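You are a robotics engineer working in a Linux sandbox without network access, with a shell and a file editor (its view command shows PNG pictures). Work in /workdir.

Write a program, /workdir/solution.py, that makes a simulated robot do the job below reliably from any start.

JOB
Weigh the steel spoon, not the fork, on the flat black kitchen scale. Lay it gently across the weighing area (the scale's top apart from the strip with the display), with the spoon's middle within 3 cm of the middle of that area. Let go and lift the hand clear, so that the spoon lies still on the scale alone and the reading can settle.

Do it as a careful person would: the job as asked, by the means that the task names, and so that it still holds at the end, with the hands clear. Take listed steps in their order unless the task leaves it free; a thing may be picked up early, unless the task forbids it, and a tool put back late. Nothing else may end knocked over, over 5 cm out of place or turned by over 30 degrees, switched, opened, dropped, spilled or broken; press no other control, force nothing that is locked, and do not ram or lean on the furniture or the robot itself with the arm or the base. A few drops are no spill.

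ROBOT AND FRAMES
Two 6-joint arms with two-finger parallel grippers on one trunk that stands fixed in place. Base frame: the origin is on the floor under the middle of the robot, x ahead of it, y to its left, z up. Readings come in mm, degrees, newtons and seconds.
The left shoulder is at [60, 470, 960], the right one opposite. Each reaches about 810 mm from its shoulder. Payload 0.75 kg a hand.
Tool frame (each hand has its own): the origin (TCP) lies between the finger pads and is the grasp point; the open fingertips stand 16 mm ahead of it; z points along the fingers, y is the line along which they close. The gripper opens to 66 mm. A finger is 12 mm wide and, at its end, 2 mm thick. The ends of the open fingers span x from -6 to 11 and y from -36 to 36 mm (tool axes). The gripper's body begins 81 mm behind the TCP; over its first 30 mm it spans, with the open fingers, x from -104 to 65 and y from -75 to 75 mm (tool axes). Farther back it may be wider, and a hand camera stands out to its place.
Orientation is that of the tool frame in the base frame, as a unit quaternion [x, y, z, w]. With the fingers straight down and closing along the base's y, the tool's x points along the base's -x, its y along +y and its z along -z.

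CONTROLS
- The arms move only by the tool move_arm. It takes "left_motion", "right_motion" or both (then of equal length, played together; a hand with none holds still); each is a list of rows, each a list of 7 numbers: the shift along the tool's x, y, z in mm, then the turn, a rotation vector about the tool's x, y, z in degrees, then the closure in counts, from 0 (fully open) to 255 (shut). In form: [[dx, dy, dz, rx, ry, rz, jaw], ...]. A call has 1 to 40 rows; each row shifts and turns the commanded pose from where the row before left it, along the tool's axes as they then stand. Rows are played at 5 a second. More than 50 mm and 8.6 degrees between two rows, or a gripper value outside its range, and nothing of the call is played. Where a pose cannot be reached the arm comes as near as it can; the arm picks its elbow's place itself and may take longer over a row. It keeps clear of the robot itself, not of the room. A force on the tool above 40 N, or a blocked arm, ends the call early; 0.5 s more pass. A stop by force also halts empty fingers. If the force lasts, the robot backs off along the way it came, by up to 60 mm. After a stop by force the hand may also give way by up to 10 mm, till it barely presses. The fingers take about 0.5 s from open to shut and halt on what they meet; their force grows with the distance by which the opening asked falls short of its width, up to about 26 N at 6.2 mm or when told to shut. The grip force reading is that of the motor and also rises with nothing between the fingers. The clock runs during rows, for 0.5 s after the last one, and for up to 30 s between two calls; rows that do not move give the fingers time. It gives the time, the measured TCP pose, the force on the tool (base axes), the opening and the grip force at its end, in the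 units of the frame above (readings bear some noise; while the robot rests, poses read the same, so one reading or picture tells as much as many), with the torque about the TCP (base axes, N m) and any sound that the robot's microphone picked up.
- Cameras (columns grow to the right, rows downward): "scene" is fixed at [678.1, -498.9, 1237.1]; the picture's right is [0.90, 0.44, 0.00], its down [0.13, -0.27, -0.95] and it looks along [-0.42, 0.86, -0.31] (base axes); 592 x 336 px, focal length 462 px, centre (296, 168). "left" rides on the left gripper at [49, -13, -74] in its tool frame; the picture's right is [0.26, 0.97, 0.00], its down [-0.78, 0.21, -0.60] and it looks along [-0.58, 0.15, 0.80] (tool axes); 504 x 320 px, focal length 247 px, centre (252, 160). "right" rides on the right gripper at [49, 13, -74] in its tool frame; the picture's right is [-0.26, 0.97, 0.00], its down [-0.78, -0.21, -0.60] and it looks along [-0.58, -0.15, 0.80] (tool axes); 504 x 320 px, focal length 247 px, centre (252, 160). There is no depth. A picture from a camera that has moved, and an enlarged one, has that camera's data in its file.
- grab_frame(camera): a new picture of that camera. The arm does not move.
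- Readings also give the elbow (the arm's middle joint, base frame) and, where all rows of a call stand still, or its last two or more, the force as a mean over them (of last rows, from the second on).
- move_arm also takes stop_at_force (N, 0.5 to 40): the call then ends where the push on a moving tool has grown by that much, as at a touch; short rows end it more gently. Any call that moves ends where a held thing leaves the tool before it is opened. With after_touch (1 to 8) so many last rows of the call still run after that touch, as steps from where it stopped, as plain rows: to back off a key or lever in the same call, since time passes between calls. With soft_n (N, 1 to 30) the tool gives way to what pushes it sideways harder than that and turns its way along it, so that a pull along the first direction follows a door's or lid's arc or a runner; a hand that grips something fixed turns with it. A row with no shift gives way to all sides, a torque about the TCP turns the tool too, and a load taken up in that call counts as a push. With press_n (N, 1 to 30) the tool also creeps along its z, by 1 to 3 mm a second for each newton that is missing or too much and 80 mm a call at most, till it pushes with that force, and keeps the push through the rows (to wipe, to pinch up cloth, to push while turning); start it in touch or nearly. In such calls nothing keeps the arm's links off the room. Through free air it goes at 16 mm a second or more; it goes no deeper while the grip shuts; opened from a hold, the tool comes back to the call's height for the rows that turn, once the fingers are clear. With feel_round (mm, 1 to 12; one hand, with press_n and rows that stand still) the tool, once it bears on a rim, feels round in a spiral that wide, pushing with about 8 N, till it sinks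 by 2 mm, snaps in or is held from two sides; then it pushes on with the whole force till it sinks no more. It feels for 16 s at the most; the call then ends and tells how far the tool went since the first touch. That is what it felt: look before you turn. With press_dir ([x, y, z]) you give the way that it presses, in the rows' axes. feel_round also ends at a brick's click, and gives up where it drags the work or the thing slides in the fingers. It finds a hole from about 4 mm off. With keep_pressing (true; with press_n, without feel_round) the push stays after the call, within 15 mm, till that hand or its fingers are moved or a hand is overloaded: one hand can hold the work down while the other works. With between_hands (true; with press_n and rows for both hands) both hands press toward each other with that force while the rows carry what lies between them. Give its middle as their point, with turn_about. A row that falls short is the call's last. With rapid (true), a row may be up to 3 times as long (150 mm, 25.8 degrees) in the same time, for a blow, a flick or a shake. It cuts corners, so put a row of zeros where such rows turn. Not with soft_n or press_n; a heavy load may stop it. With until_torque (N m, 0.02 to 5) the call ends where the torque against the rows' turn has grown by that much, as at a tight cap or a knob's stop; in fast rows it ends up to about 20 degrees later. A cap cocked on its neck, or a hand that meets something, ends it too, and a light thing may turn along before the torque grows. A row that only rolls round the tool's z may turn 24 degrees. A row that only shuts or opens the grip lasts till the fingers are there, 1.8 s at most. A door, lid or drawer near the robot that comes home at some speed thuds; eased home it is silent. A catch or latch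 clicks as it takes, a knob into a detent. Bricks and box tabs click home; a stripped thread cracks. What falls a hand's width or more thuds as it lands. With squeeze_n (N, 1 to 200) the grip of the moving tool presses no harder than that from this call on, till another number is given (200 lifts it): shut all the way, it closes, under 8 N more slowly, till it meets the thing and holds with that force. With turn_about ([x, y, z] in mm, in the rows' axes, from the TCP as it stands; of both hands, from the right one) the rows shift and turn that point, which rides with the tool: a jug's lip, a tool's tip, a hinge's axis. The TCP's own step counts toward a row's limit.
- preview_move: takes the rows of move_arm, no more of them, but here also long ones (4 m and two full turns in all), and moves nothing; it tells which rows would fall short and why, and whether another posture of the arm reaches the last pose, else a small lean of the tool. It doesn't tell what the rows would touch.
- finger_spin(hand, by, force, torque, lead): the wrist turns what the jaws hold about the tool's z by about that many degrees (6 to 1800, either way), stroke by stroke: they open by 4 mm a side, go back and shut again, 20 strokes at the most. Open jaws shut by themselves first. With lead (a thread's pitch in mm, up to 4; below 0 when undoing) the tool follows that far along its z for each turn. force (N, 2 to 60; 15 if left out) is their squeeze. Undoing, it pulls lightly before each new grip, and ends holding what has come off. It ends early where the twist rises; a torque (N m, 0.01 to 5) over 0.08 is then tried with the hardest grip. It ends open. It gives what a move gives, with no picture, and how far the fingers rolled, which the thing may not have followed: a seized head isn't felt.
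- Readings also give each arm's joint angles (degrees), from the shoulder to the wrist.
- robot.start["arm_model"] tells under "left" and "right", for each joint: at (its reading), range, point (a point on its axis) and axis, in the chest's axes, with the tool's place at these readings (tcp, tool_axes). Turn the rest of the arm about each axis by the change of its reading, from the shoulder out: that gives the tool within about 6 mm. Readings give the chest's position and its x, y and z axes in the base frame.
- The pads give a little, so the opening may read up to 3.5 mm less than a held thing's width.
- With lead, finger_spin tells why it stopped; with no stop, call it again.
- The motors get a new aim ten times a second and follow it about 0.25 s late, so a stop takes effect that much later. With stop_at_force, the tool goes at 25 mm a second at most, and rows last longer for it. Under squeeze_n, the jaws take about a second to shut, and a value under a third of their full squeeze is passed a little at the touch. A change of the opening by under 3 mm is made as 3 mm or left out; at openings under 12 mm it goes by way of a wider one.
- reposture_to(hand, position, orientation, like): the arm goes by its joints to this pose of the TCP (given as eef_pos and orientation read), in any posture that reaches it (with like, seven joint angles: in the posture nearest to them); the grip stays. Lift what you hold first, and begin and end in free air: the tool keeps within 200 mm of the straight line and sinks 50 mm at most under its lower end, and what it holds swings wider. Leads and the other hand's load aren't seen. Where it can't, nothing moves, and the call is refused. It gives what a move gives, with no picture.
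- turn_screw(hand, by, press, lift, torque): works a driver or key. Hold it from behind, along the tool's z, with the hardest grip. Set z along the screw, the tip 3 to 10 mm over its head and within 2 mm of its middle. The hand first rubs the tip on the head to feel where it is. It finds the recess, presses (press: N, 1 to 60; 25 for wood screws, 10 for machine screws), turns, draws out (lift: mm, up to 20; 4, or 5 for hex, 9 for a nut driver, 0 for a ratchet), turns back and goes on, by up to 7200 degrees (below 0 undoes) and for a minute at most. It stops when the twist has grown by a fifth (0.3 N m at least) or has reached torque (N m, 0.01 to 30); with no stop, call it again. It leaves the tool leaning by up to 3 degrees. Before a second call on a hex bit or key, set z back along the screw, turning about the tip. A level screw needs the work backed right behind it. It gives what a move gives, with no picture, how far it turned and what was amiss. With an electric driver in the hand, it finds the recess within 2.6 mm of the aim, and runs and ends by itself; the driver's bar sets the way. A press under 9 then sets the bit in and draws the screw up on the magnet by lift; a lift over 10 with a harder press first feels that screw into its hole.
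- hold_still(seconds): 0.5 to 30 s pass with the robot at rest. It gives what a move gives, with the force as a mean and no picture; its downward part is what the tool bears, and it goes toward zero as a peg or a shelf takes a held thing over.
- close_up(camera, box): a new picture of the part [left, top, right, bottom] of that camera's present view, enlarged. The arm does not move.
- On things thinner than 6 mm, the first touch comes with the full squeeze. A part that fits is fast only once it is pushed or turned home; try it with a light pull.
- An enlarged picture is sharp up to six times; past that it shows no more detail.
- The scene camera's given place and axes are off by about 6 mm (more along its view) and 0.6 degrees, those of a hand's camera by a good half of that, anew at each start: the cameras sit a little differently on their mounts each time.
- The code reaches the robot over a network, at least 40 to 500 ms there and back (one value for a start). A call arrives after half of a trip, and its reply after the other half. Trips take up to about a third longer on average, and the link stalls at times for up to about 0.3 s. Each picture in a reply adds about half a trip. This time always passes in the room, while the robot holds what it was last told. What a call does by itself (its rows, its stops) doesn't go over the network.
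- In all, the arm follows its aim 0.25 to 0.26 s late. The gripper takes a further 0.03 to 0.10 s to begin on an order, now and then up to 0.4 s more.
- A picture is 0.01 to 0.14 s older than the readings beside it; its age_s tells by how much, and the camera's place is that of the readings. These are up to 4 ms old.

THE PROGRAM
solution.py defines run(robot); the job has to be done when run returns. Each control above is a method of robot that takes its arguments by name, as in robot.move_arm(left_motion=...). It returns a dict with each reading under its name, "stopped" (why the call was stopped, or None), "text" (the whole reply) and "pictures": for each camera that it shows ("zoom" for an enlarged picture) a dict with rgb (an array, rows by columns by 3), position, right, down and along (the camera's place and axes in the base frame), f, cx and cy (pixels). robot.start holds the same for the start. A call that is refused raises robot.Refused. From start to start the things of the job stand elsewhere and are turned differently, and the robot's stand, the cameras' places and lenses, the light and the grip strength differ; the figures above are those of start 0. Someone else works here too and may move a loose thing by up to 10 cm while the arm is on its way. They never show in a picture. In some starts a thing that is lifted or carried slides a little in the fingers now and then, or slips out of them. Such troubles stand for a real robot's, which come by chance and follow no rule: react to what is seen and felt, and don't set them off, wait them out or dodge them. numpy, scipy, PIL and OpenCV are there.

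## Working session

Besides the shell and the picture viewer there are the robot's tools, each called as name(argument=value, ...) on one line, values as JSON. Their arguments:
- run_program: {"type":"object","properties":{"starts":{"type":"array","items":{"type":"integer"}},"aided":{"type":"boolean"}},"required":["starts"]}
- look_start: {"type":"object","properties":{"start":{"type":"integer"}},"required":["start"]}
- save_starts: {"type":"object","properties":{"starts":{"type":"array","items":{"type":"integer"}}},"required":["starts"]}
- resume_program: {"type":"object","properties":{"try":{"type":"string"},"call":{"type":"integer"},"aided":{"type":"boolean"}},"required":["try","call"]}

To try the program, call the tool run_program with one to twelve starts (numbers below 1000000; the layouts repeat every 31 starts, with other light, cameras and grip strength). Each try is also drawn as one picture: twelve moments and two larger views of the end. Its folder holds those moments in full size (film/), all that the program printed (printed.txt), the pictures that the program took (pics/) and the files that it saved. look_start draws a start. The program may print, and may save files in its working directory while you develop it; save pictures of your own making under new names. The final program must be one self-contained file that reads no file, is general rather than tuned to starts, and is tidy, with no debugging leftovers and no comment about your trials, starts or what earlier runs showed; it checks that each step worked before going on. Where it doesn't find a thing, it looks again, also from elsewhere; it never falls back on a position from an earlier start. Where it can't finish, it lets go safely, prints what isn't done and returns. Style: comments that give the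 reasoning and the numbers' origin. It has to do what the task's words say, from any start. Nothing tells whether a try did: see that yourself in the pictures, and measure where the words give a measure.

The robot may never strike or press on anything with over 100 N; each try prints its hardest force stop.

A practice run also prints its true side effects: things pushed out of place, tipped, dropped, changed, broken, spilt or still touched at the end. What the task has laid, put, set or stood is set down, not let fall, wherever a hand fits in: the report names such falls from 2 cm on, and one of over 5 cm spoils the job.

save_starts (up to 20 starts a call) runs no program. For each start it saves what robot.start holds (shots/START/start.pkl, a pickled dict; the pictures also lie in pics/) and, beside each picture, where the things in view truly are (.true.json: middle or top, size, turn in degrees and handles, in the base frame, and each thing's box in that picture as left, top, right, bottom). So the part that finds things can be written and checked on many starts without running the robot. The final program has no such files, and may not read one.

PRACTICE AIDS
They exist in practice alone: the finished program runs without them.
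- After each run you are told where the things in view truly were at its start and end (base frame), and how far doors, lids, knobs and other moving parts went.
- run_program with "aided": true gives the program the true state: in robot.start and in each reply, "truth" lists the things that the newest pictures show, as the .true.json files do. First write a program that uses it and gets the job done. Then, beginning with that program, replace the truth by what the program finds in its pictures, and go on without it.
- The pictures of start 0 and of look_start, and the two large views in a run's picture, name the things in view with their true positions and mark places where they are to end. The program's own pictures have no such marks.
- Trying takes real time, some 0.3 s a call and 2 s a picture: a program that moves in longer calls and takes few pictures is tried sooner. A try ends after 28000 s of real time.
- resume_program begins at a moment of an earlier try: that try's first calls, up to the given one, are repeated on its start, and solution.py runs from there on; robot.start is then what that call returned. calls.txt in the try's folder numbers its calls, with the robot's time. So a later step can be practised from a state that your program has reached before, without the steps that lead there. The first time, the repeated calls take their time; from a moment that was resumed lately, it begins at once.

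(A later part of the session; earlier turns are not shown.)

View /workdir/dev/m.png

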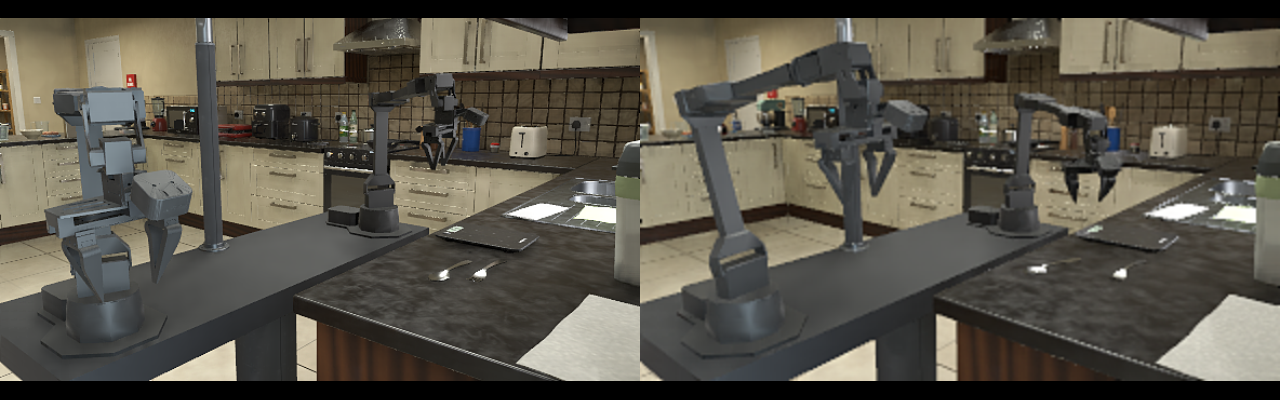

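```bash
cd /workdir; ls; ls dev; wc -l dev/p*.py; cat dev/build.sh; cat dev/p1_head.py dev/p2_vision.py
```

```text
dev
dev_bak1
pics
runs
shots
solution.py
start0
base.py
build.sh
data.py
e1.py
ev.py
fing.py
hand0.png
hand1.png
lag.py
lag2.py
m.png
mont.py
old
p1_head.py
p2_vision.py
p3_arm.py
p4_job.py
p8_drop.py
p9_debug.py
scene0.png
scene1.png
scene2.png
sh2.py
sheet.py
show.py
t1.py
t10.py
t2.py
t3.pkl
t3.py
t3b.py
t4.py
t5.py
t6.py
t7.py
t8.py
t9.py
tab.py
touches.py
u.py
x1.py
   39 dev/p1_head.py
  305 dev/p2_vision.py
  206 dev/p3_arm.py
  379 dev/p4_job.py
   19 dev/p8_drop.py
   63 dev/p9_debug.py
 1011 total
#!/bin/bash
cd /workdir; cat dev/p1_head.py dev/p2_vision.py dev/p3_arm.py dev/p4_job.py > solution.py
for x in "$@"; do cat dev/$x.py >> solution.py; done
python3 -c "import ast;ast.parse(open('solution.py').read())"
"""Weigh the steel spoon on the kitchen scale.

The hand cameras find the scale by its pale display and the spoon by its outline, which is also
compared with the fork's. One hand pinches the spoon's neck, carries it low over the worktop,
lowers it until the scale bears it, lets go, and measures from above where it lies. If the hand
that reaches the scale cannot reach the spoon, the other hand first lays the spoon nearer.

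Lengths are in mm and angles in degrees, in the base frame unless said otherwise.
"""
from dataclasses import dataclass

import cv2
import numpy as np
from scipy.spatial.transform import Rotation

UP = np.array([0.0, 0.0, 1.0])
# A standard kitchen worktop. The figure guides the cameras; the fingers feel for the real top.
WORKTOP = 900.0
# Corners of the part of the worktop that is searched: all that one hand or the other can reach.
AREA = np.array([[260.0, -520.0], [740.0, 560.0]])


class Setback(Exception):
    """A step did not work; the message says what was seen or felt."""


def about(axes, degrees):
    return Rotation.from_euler(axes, degrees, degrees=True).as_matrix()


def wrap(degrees):
    return (degrees + 180.0) % 360.0 - 180.0


def grid(*ranges):
    """All combinations of the given values, one in each row."""
    return np.stack(np.meshgrid(*ranges, indexing="ij"), -1).reshape(-1, len(ranges)).astype(float)


# ---------------------------------------------------------------------------------- the things

class Outline:
    """A thing's edges in its own frame, as evenly spaced points with their tangents.

    The edges come in four parts that are judged separately, so that one strong line in a picture
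    (the worktop's edge, say) cannot pass for the whole thing.
    """

    def __init__(self, name, level, parts, spacing):
        self.name, self.level = name, level  # level: the height at which the thing is expected
        points, tangents, labels = [], [], []
        for label, line in enumerate(parts):
            line = np.array(line, float)
            along = np.r_[0, np.cumsum(np.linalg.norm(np.diff(line, axis=0), axis=1))]
            count = round(along[-1] / spacing)
            for s in (np.arange(count) + 0.5) * along[-1] / count:
                i = np.searchsorted(along, s) - 1
                tangent = (line[i + 1] - line[i]) / (along[i + 1] - along[i])
                points.append(line[i] + (s - along[i]) * tangent)
                tangents.append(tangent)
                labels.append(label)
        self.points, self.tangents = np.array(points), np.array(tangents)
        self.parts = [np.array(labels) == label for label in range(len(parts))]


def both_sides(*profiles):
    return [np.multiply(profile, [1, side, 1]) for profile in profiles for side in (1, -1)]


# The cutlery's shapes, measured in close-ups: (distance from the middle toward the head, half
# width, height of the edge over the worktop). The neck arches 12 mm up, so fingers get round it.
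SPOON = Outline("spoon", WORKTOP, both_sides(
    [(-92, 0, 3), (-92, 2.8, 3), (-87, 7.8, 3), (-68, 9, 4.5), (-18.5, 5, 10.3), (20, 3.7, 12), (31.6, 5.3, 9.6)],
    [(31.6, 5.3, 9.6), (38.4, 12, 9), (53, 19.1, 9), (67, 19.7, 9), (82.4, 14.7, 9), (92, 6, 9), (92, 0, 9)]), 3.0)
FORK = Outline("fork", WORKTOP, both_sides(
    [(-94.5, 0, 3), (-94.5, 2.9, 3), (-89.3, 8, 3), (-69, 9.2, 4.5), (-15.4, 5.2, 10.3), (20, 4, 12), (31, 5.7, 10)],
    [(31, 5.7, 10), (44, 12, 5.3), (57, 12.8, 2.6), (75, 12, 3.2), (94.5, 10, 9.5)]), 3.0)

# The black scale hardly shows on a dark worktop, so it is placed by its pale 24 x 60 mm display.
# Its frame lies in its top, in the display's middle, with x toward the weighing area. The body
# measures 220 x 170 x 18 mm; the first 36 mm are the strip with the display and the tare button.
SCALE_TOP = WORKTOP + 18.0
SCALE = Outline("scale", SCALE_TOP, [[(-12, -28, 0), (-12, 28, 0)], [(12, -28, 0), (12, 28, 0)],
                                     [(-10, -30, 0), (10, -30, 0)], [(-10, 30, 0), (10, 30, 0)]], 2.0)
SCALE_MIDDLE, SCALE_HALF = np.array([86.0, 0.0, 0.0]), np.array([110.0, 85.0])
WEIGHING_MIDDLE = np.array([104.0, 0.0, 0.0])
TARE_BUTTON = np.array([0.0, -55.0, 0.0])


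@dataclass
class Sighting:
    """Where a picture shows a thing.

    A hand truly leans some degrees away from its reading. That lean (tilt, about the TCP at
    pivot) is fitted along with the thing's pose, so middle is where the TCP has to be sent.
    """
    outline: Outline
    middle: np.ndarray
    yaw: float
    slope: float
    tilt: np.ndarray
    pivot: np.ndarray
    support: np.ndarray = None  # for each part: the share of its visible points that lie on an edge
    seen: np.ndarray = None  # for each part: the share of its points that are in view
    detail: float = 0.0  # pixels per mm in the most foreshortened direction

    def at(self, points):
        """Points of the thing's own frame in the base frame."""
        return self.middle + np.asarray(points, float) @ about("z", self.yaw).T

    def own(self, points):
        """Points of the base frame in the thing's own frame."""
        return (points - self.middle) @ about("z", self.yaw)

    def apparent(self, points):
        """Points of the thing's own frame where they appear to the camera as it is read."""
        level = self.at(np.asarray(points, float) @ about("y", -self.slope).T)
        return self.pivot + (level - self.pivot) @ about("xy", self.tilt).T

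    @property
    def extent(self):
        """What a good look has to show, in the own frame; of the scale, both ends of the strip too."""
        points = self.outline.points[::4]
        return np.r_[points, [1.2 * TARE_BUTTON, -1.2 * TARE_BUTTON]] if self.outline is SCALE else points

    @property
    def merit(self):
        return self.support.min() + np.mean(self.support * self.seen)


def over_scale(scale, points, margin=0.0):
    return (np.abs(scale.own(points) - SCALE_MIDDLE)[..., :2] < SCALE_HALF + margin).all(-1)


# -------------------------------------------------------------------------------------- seeing

# Corners of one finger and its slide in the tool frame (y from the pad), as the hand camera sees them.
FINGER = np.array([(7, 0, 17), (-7, 0, 17), (7, 3, 17), (-14, 0, -55), (20, 34, -35), (18, 45, -55), (-14, 45, -60)])
# Bars for a sighting: the support of its worst part, its mean support, and the share of it in view.
# The strict one keeps most of the worktop's mottling out. The lenient one is for a thing known to
# be near, of which the fingers may hide one half and glare may wash out one side.
STRICT, LENIENT = (0.55, 0.74, 0.45), (0.3, 0.62, 0.3)


class View:
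    """A hand camera's picture, with the means to find outlines in it.

    Only edges are used: steel mirrors the room and may be lighter or darker than the worktop.
    """

    def __init__(self, picture, tcp, tool_axes, opening, tilt=(0.0, 0.0)):
        self.origin, self.pivot, self.tilt = np.array(picture["position"], float), tcp, np.array(tilt)
        self.axes = np.array([picture["right"], picture["down"], picture["along"]], float)
        self.focal = picture["f"]
        self.centre = np.array([picture["cx"], picture["cy"]]) - 0.5
        # The root evens out the grain, which grows with brightness.
        self.image = np.sqrt(np.asarray(picture["rgb"], np.float32) + 8.0)
        self.clear = np.zeros(self.image.shape[:2], np.uint8)
        self.clear[3:-3, 3:-3] = 1
        for side in (1, -1):
            corners = tcp + ((FINGER + [0, opening / 2, 0]) * [1, side, 1]) @ tool_axes.T
            hull = cv2.convexHull(self.project(corners).astype(np.int32))
            cv2.fillConvexPoly(self.clear, hull, 0)
            cv2.polylines(self.clear, [hull], True, 0, int(0.04 * self.focal))  # the mount's error
        self.dx, self.dy = self.gradients(1)
        size = np.sqrt((self.dx ** 2 + self.dy ** 2).sum(2))
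        self.grain = max(float(np.median(size[self.clear > 0])), 0.03)

    def gradients(self, fill):
        """The picture's gradients, after dark strokes of under fill pixels have been filled in."""
        brush = cv2.getStructuringElement(cv2.MORPH_ELLIPSE, (fill, fill))
        smooth = cv2.GaussianBlur(cv2.morphologyEx(self.image, cv2.MORPH_CLOSE, brush), (0, 0), 0.7)
        return cv2.Scharr(smooth, -1, 1, 0) / 32, cv2.Scharr(smooth, -1, 0, 1) / 32

    def project(self, points):
        local = (points - self.origin) @ self.axes.T
        return self.centre + self.focal * local[..., :2] / np.maximum(local[..., 2:], 1.0)

    @staticmethod
    def sample(image, pixels):
        flat = np.clip(pixels, -1e4, 1e4).astype(np.float32).reshape(len(pixels), -1, 2)
        values = cv2.remap(image, flat[..., 0], flat[..., 1], cv2.INTER_LINEAR)
        return values.reshape(pixels.shape[:-1] + image.shape[2:])

    def edge_maps(self, low, high, z, tilt, bins):
        """A level plane seen from above in 2 mm cells: for each of bins directions, its edges (0 to 1)."""
        xs, ys = (np.arange(low[i], high[i]) for i in (0, 1))
        plane = np.stack(np.broadcast_arrays(xs[:, None], ys[None], z), -1)
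        pixels = self.project(self.pivot + (plane - self.pivot) @ about("xy", tilt).T)
        clear = self.sample(self.clear, pixels) > 0
        dx, dy = self.sample(self.dx, pixels), self.sample(self.dy, pixels)
        gx, gy = (dx * step[..., :1] + dy * step[..., 1:]
                  for step in np.gradient(pixels.astype(np.float32), axis=(0, 1)))
        # Doubled angles make an edge count the same whichever side of it is the lighter.
        cos2, sin2, power, sharp = (cv2.GaussianBlur(a.sum(2), (0, 0), 1.0) for a in (
            gx * gx - gy * gy, 2 * gx * gy, gx * gx + gy * gy, dx * dx + dy * dy))
        weight = sharp / (sharp + (2.5 * self.grain) ** 2) / (power + 1e-9)
        maps = []
        for angle in np.arange(bins, dtype=np.float32) * np.float32(2 * np.pi / bins):
            edge = np.clip(1.6 * (cos2 * np.cos(angle) + sin2 * np.sin(angle)) * weight - 0.4, 0, 1) * clear
            edge = cv2.GaussianBlur(cv2.dilate(edge, np.ones((3, 3))), (0, 0), 1.2)
            # What is hidden speaks neither for a thing nor against it.
            maps.append(np.where(clear, edge, np.float32(0.25))[::2, ::2].copy())
        rows, cols = np.nonzero(clear)
        return maps, np.array([xs[rows].mean(), ys[cols].mean(), z]) if len(rows) else None

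    def candidates(self, outline, low, high, z, tilt, yaws, count):
        """The count places (x, y, yaw) between low and high where the outline covers most edges."""
        bins, pad = 12, 55  # pad, in cells: half a spoon and some more
        height = outline.points[:, 2].mean()
        maps, in_view = self.edge_maps(low - 2 * pad, high + 2 * pad, z + height, tilt, bins)
        if in_view is None:
            return []
        # Points over or under the mapped plane appear shifted along the line of sight.
        ray = np.r_[np.clip(in_view[:2], low, high), in_view[2]] - self.origin
        parallax = (outline.points[:, 2:] - height) * ray[:2] / ray[2]
        rows, cols = np.array(maps[0].shape) - 2 * pad
        best, best_yaw = np.zeros((rows, cols), np.float32), np.zeros((rows, cols))
        for yaw in yaws:
            turn = about("z", yaw)[:2, :2]
            tangents = outline.tangents[:, :2] @ turn.T
            normals = np.round((np.arctan2(tangents[:, 1], tangents[:, 0]) / np.pi + 0.5) * bins).astype(int) % bins
            for size in (0.9, 1.0, 1.1):  # the camera's lean makes things look up to a tenth larger or smaller
                cells = np.round((size * outline.points[:, :2] @ turn.T - parallax) / 2).astype(int)
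                cells = np.clip(cells, -pad, pad) + pad
                score = np.ones((rows, cols), np.float32)
                for part in outline.parts:
                    members = list(zip(normals[part], *cells[part].T))[::2]
                    score *= sum(maps[k][i:i + rows, j:j + cols] for k, i, j in members) / len(members) + 0.05
                best_yaw[score > best] = yaw
                best = np.maximum(best, score)
        found = []
        for _ in range(count):
            i, j = np.unravel_index(np.argmax(best), best.shape)
            found.append((low[0] + 2 * i, low[1] + 2 * j, best_yaw[i, j]))
            cv2.circle(best, (int(j), int(i)), 6, 0, -1)
        return found

    def edges(self, guess, reach):
        """For each point of the guessed outline, the best edge along it within reach pixels.

        Gives the edges' pixels, their normals, their strengths in units of the grain, and which
        points are in view.
        """
        outline = guess.outline
        pixels = self.project(guess.apparent(outline.points))
        tangent = self.project(guess.apparent(outline.points + outline.tangents)) - pixels
        per_mm = np.linalg.norm(tangent, axis=1, keepdims=True) + 1e-9
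        tangent = tangent / per_mm
        normal = tangent[:, ::-1] * [1, -1]
        offsets = np.linspace(-reach, reach, 2 * int(np.ceil(2 * reach)) + 1)
        # Averaging over 4 mm of the outline brings a faint edge out of the grain.
        spread = np.clip(2 * per_mm, 1.5, 5.0) * np.linspace(-1, 1, 5)
        probes = pixels[:, None] + offsets[None, :, None] * normal[:, None]
        spots = probes[:, :, None] + spread[:, None, :, None] * tangent[:, None, None]
        dx, dy = (self.sample(d, spots).mean(2) for d in (self.dx, self.dy))
        across, along = (np.linalg.norm(dx * way[:, None, :1] + dy * way[:, None, 1:], axis=2)
                         for way in (normal, tangent))
        peak = np.zeros(across.shape, bool)
        peak[:, 1:-1] = (across[:, 1:-1] >= across[:, :-2]) & (across[:, 1:-1] > across[:, 2:])
        clear = self.sample(self.clear, probes) > 0
        strength = np.maximum(across - along, 0) / self.grain * peak * clear
        pick = np.argmax(strength / (strength + 4) * np.exp(-(offsets / reach) ** 2), axis=1)
        index = np.arange(len(pick))
        return probes[index, pick], normal, strength[index, pick] * clear[:, len(offsets) // 2], clear.all(1)

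    def fit(self, outline, x, y, z, yaw, tilt):
        """Draw the outline onto the picture's edges by robust least squares, from coarse to fine."""
        def sighting(s):
            return Sighting(outline, s[:3], wrap(s[3]), s[4], s[5:], self.pivot)

        def misses(s):
            return ((self.project(sighting(s).apparent(outline.points)) - targets) * normal).sum(1)

        state, prior = (np.array([x, y, z, yaw, 0.0, *angles]) for angles in (tilt, self.tilt))
        # Place and yaw are free. The height is known to the readings' error, the camera's lean is
        # 2 to 6 degrees, and cutlery slopes only if it leans on something.
        prior_weight = np.array([100, 100, 8, 50, 0.1 if outline is SCALE else 2.5, 3.5, 3.5]) ** -2.0
        per_mm = self.focal / np.linalg.norm(state[:3] - self.origin)
        for reach in np.maximum(np.array([7, 5, 4, 3, 2, 1.5]) * per_mm, 2.5):
            targets, normal, strength, _ = self.edges(sighting(state), reach)
            trust = strength ** 2 / (strength ** 2 + 4) / (0.6 * reach) ** 2
            for _ in range(3):
                miss = misses(state)
                slopes = np.stack([(misses(state + 0.1 * e) - miss) / 0.1 for e in np.eye(7)], 1)
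                weight = trust / (1 + (miss / (0.35 * reach)) ** 2)
                state = state - np.linalg.solve(slopes.T @ (slopes * weight[:, None]) + np.diag(prior_weight),
                                                slopes.T @ (weight * miss) + (state - prior) * prior_weight)
        found = sighting(state)
        _, _, strength, visible = self.edges(found, max(1.2 * per_mm, 2.0))
        on_edge = (strength > 1.5) & visible
        # Two made-up points give a part that is nearly hidden a support that only just passes.
        found.support = np.array([(on_edge[part].sum() + 1.3) / (visible[part].sum() + 2) for part in outline.parts])
        found.seen = np.array([visible[part].mean() for part in outline.parts])
        cross = self.project(found.apparent([(0, 0, 0), (1, 0, 0), (0, 1, 0)]))
        found.detail = np.linalg.svd(cross[1:] - cross[0], compute_uv=False)[-1]
        return found

    def shades(self, sighting, points):
        """The brightness at those of the thing's points that are in view."""
        pixels = self.project(sighting.apparent(points))
        return self.sample(self.image, pixels).mean(1)[self.sample(self.clear, pixels) > 0]

    def is_display(self, sighting):
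        """A display is paler all round than the glass beside it, and has dark digits on it."""
        inside, outside, field = (self.shades(sighting, points) for points in (
            SCALE.points * [0.85, 0.93, 0], SCALE.points * [1.3, 1.12, 0], grid(range(-8, 9), range(-24, 25), [0])))
        return (min(len(inside), len(outside), len(field)) >= 20
                and np.percentile(inside, 20) > 1.05 * np.percentile(outside, 70)
                and 0.03 < np.mean(field < 0.85 * np.median(inside)) < 0.6)

    def search(self, outline, near=None, radius=0.0, turn=0.0, bar=STRICT):
        """Sightings that pass the bar, best first: anywhere, or within radius and turn of the sighting near."""
        if near is None:
            (low, high), z, tilts = AREA, outline.level, [self.tilt]
            yaws = np.arange(-90, 90, 6.0) if outline is SCALE else np.arange(0, 360, 4.0)
            distance = 1.2 * (self.origin[2] - z)
        else:
            low, high, z = near.middle[:2] - radius, near.middle[:2] + radius, near.middle[2]
            # From low down, a few degrees of nod put a thing's far end centimetres off.
            tilts = [self.tilt + nod * self.axes[0, :2] for nod in (0, -4, 4)]
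            yaws = near.yaw + np.arange(-turn, turn + 1, 4.0)
            distance = np.linalg.norm(near.middle - self.origin)
        # The digits' strokes, under 4 mm wide, would be taken for the display's border.
        self.dx, self.dy = self.gradients(2 * int(np.ceil(2 * self.focal / distance)) + 1 if outline is SCALE else 1)
        fits = [self.fit(outline, x, y, z, yaw, tilt) for tilt in tilts
                for x, y, yaw in self.candidates(outline, low, high, z, tilt, yaws, 3 if near else 8)]
        found = []
        for fit in sorted(fits, key=lambda fit: -fit.merit):
            # Under 0.3 pixels per mm the two sides of a handle run together and anything fits.
            if (np.all(np.array([fit.support.min(), fit.support.mean(), fit.seen.mean()]) >= bar)
                    and fit.detail >= 0.3 and abs(fit.middle[2] - z) < 30
                    and (np.abs(fit.middle[:2] - (low + high) / 2) < (high - low) / 2 + 12).all()
                    and (outline is not SCALE or self.is_display(fit))
                    and all(np.linalg.norm(fit.middle - other.middle) > 25 for other in found)):
                found.append(fit)
        return found

    def beats_rival(self, cutlery):
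        """Spoon and fork have the same handle, so each has to fit better than the other does."""
        rivals = self.search(FORK if cutlery.outline is SPOON else SPOON, cutlery, 15.0, 4.0, LENIENT)
        return not rivals or rivals[0].merit < cutlery.merit
```

```bash
cd /workdir; cat dev/p3_arm.py
```

```text
# -------------------------------------------------------------------------------------- moving

HAND_DOWN = np.diag([-1.0, 1.0, -1.0])  # the tool's axes with the fingers down, closing along y
# From the arm model: wrist to TCP, and the length of upper arm and forearm alike. The wrist stays
# within STRETCH of the shoulder, as on a straighter arm friction reads as the 40 N that stop it.
HAND_LENGTH, ARM_LINK, STRETCH = 200.0, 303.0, 596.0
PINCH = 7.0  # the spoon's neck lies this far ahead of the TCP while the fingertips stand beside it
OPEN, AJAR, SHUT = 0, 139, 255  # ajar is 30 mm: 10 mm to spare on each side of the neck


def hand_axes(heading, pitch, roll):
    """Tool axes for fingers that close across heading and lean toward it by pitch, sideways by roll."""
    angles = np.stack(np.broadcast_arrays(heading, roll, np.negative(pitch)), -1)
    return Rotation.from_euler("ZXY", angles, degrees=True).as_matrix() @ HAND_DOWN


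class Arm:
    """One arm. Its poses are given as the pinch point and the angles of hand_axes."""

    def __init__(self, job, side):
        self.job, self.side = job, side
        start = job.robot.start
        self.shoulder = start["chest position"] + np.dot(start["arm_model"][side]["point"][1], start["chest axes"])
        self.jaw = OPEN
        self.lead = 0.0  # how much of the shoulder's play the command has taken up: 0 lowering, 1 lifting
        self.tilt = np.zeros(2)  # how the hand leans against its reading, as last fitted; it changes little
        self.mount = start["pictures"][side], self.tcp, self.axes
        self.lookouts = self.list_lookouts()

    @property
    def tcp(self):
        return np.array(self.job.reading[self.side + "_eef_pos"], float)

    @property
    def axes(self):
        return Rotation.from_quat(self.job.reading[self.side + "_orientation"]).as_matrix()

    @property
    def opening(self):
        return self.job.reading[self.side + "_opening"]

    @property
    def pinch(self):
        return self.tcp + PINCH * self.axes[:, 2]

    @property
    def angles(self):
        heading, roll, pitch = Rotation.from_matrix(self.axes @ HAND_DOWN).as_euler("ZXY", degrees=True)
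        return np.array([heading, -pitch, roll])

    def bearing(self, point):
        return np.degrees(np.arctan2(point[..., 1] - self.shoulder[1], point[..., 0] - self.shoulder[0]))

    def posture(self, pinch, axes):
        """The wrist as seen from the shoulder, and the slopes of upper arm and forearm (radians)."""
        wrist = pinch - (HAND_LENGTH + PINCH) * axes[..., 2] - self.shoulder
        slope = np.arctan2(wrist[..., 2], np.linalg.norm(wrist[..., :2], axis=-1))
        elbow = np.arccos(np.minimum(np.linalg.norm(wrist, axis=-1) / (2 * ARM_LINK), 1))
        return wrist, slope + elbow, slope - elbow

    def strain(self, pinch, heading, pitch, roll):
        """0 for an easy pose, 3 at full stretch, infinite for one that the arm should not be sent to."""
        axes = hand_axes(heading, pitch, roll)
        wrist, _, forearm = self.posture(pinch, axes)
        span, level = np.linalg.norm(wrist, axis=-1), np.linalg.norm(wrist[..., :2], axis=-1)
        outward = (wrist[..., :2] * axes[..., :2, 2]).sum(-1) / level
        bend = np.degrees(np.arccos(np.clip(np.cos(forearm) * outward + np.sin(forearm) * axes[..., 2, 2], -1, 1)))
        # The wrist bends by 126 degrees at most, and its two rolls fall in line when it is straight.
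        fits = ((span < STRETCH) & (wrist[..., 0] > 120) & (bend > 15) & (bend < 118)
                & (np.abs(wrap(heading - self.bearing(pinch))) <= 100))
        return np.where(fits, np.interp(STRETCH - span, [0, 8, 20, 45], [3, 1, 0.4, 0]), np.inf)

    def play(self, pinch):
        """How far the command can rise before the hand does, once the shoulder's friction turns round.

        It grows with the load and with the lever, so with the square of the reach: commanded and
        measured heights differ by 14 mm at 480 mm, and by 23 mm at 610 mm.
        """
        return (np.linalg.norm((pinch - self.shoulder)[:2]) / 128) ** 2

    def command(self, pinch, axes):
        """The TCP pose that brings the hand to this pose: turned up about the shoulder by the lead."""
        hinge = np.cross(self.posture(pinch, axes)[0], UP)
        angle = self.lead * self.play(pinch) / np.linalg.norm((pinch - self.shoulder)[:2])
        turn = Rotation.from_rotvec(angle * hinge / np.linalg.norm(hinge)).as_matrix()
        return self.shoulder + turn @ (pinch - PINCH * axes[:, 2] - self.shoulder), turn @ axes

    def send(self, rows):
        rows = [[*map(float, row[:6]), int(row[6])] for row in (*rows, [0] * 6 + [self.jaw])]  # a row to settle
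        for first in range(0, len(rows), 40):
            self.job.view = None
            self.job.reading = self.job.robot.move_arm(**{self.side + "_motion": rows[first:first + 40]})
            if self.job.reading["stopped"]:
                self.lead = 0.0  # a stop puts the command back on the hand
                raise Setback(f"the {self.side} arm was stopped: {self.job.reading['stopped']}")

    def move(self, pinch, angles=None, step=35.0, within=None):
        """Go straight to a pose at step mm a row; with within, correct it up to twice until that near."""
        angles = self.angles if angles is None else np.array(angles, float)
        for _ in range(3 if within else 1):
            start, start_angles = self.pinch, self.angles
            count = int(max(np.linalg.norm(pinch - start), 5 * np.linalg.norm(angles - start_angles)) / step) + 1
            share = np.linspace(0, 1, count + 1)[:, None]
            pinches = start + share * (pinch - start)
            axes = hand_axes(*(start_angles + share * (angles - start_angles)).T)
            poses = [self.command(pinches[0], axes[0])]
            for k, lift in enumerate(np.diff(self.posture(pinches, axes)[1])):
                # Where the shoulder has to turn (by over 0.15 degrees), a row first takes up its play.
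                if abs(lift) * count > np.radians(0.15) and self.lead != float(lift > 0):
                    self.lead = float(lift > 0)
                    poses.append(self.command(pinches[k], axes[k]))
                poses.append(self.command(pinches[k + 1], axes[k + 1]))
            self.send([[*(a.T @ (q - p)), *Rotation.from_matrix(a.T @ b).as_rotvec(degrees=True), self.jaw]
                       for (p, a), (q, b) in zip(poses, poses[1:])])
            self.lead = np.clip(self.lead + (pinch[2] - self.pinch[2]) / self.play(pinch), 0, 1)
            if within and np.linalg.norm(pinch - self.pinch) < within:
                break

    def nudge(self, rise):
        """Shift the command up or down as it stands, and tell which share of that the hand followed."""
        before = self.pinch[2]
        self.send([[*(self.axes.T @ (rise * UP)), 0, 0, 0, self.jaw]])
        risen = self.pinch[2] - before
        self.lead = np.clip(self.lead + (rise - risen) / self.play(self.pinch), 0, 1)
        return risen / rise

    def touch_down(self, levels, step):
        """Sink until the hand stands on something, as it should at one of the levels; tell whether it does.

        Friction reads as up to 7 N and holds the hand back for some steps, so neither sign will do
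        alone: the hand has to stay behind its command while the force reads high, and for longer
        where nothing is expected. A stretched arm is too soft for that; there, a lag of more than
        the shoulder's play tells. Most of the push is then taken back.
        """
        stalls = pushes = 0
        for _ in range(90):
            if self.nudge(-step) < 0.4:
                stalls += 1
                pushes += self.job.reading[self.side + "_ft_force"][2] > 6
            else:
                stalls = pushes = 0
            expected = np.abs(self.pinch[2] - np.array(levels)).min() < 7
            if pushes >= (3 if expected else 5) or stalls * step > self.play(self.pinch):
                self.nudge((stalls - 1.5) * step)
                return True
            if self.pinch[2] < min(levels) - 14:
                break
        return False

    def grip(self, jaw, rows=1):
        steps = np.linspace(self.jaw, jaw, rows + 1)[1:]
        self.jaw = jaw
        self.send([[0] * 6 + [value] for value in (*steps, jaw)])

    def rise(self):
        """Go straight up to a height at which the hand can travel freely."""
        if self.pinch[2] < WORKTOP + 80:
            self.move(np.r_[self.pinch[:2], WORKTOP + 90], step=12.0)

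    def park(self):
        """Wait high in front of the own shoulder, out of the other arm's way."""
        spot = self.shoulder + [270, -np.sign(self.shoulder[1]) * 60, 160]
        if np.linalg.norm(self.pinch - spot) > 40:
            self.rise()
            self.move(spot, (self.bearing(spot), 0, 0))

    def view(self, box=None):
        robot = self.job.robot
        if box is None:
            picture = robot.grab_frame(camera=self.side)["pictures"][self.side]
        else:
            picture = robot.close_up(camera=self.side, box=box)["pictures"]["zoom"]
        return View(picture, self.tcp, self.axes, self.opening, self.tilt)

    def list_lookouts(self):
        """Poses to look from, as rows of pinch point and angles: 100 to 250 mm over the worktop's near half."""
        ys = self.shoulder[1] - np.sign(self.shoulder[1]) * np.arange(0, 601, 40)
        poses = grid(range(250, 571, 40), ys, WORKTOP + np.arange(100, 251, 50),
                     np.arange(-90, 91, 22.5), range(-10, 41, 10), [0])
        return poses[self.strain(poses[:, :3], *poses[:, 3:].T) < 0.4]

    def outlook(self, poses, targets, opening):
        """How well each pose would show each target (a set of points): 0 not at all, 1 well.

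        The fingers hide most of the picture, so points have to be 20 pixels clear of them and of
        the border. An outline takes 0.5 pixels per mm to show well, and a little more is better.
        """
        picture, tcp, own_axes = self.mount
        view = View(picture, tcp, own_axes, opening)
        axes = hand_axes(*poses[:, 3:].T)
        local = (targets.reshape(1, -1, 3) - (poses[:, :3] - PINCH * axes[:, :, 2])[:, None]) @ axes
        room = view.sample(cv2.distanceTransform(view.clear, cv2.DIST_L2, 3), view.project(tcp + local @ own_axes.T))
        rays = own_axes.T @ (view.origin - tcp) - local
        detail = view.focal * (rays * axes[:, None, 2]).sum(2) / (rays ** 2).sum(2)
        quality = np.minimum(room / 20, 1) * np.interp(detail, [0.28, 0.5, 1.1], [0, 0.82, 1])
        quality = quality.reshape(len(poses), len(targets), -1)
        return (quality.min(2) + quality.mean(2)) / 2

    def vantage(self, pinches, angles, points):
        """Of the pinch points, one that shows the points well and lies near the first; None if none is in reach."""
        poses = np.c_[pinches, np.tile(angles, (len(pinches), 1))]
        costs = (self.strain(pinches, *angles) / 4 + np.linalg.norm(pinches - pinches[0], axis=1) / 500
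                 - self.outlook(poses, points[None], self.opening)[:, 0])
        return pinches[costs.argmin()] if np.isfinite(costs.min()) else None
```

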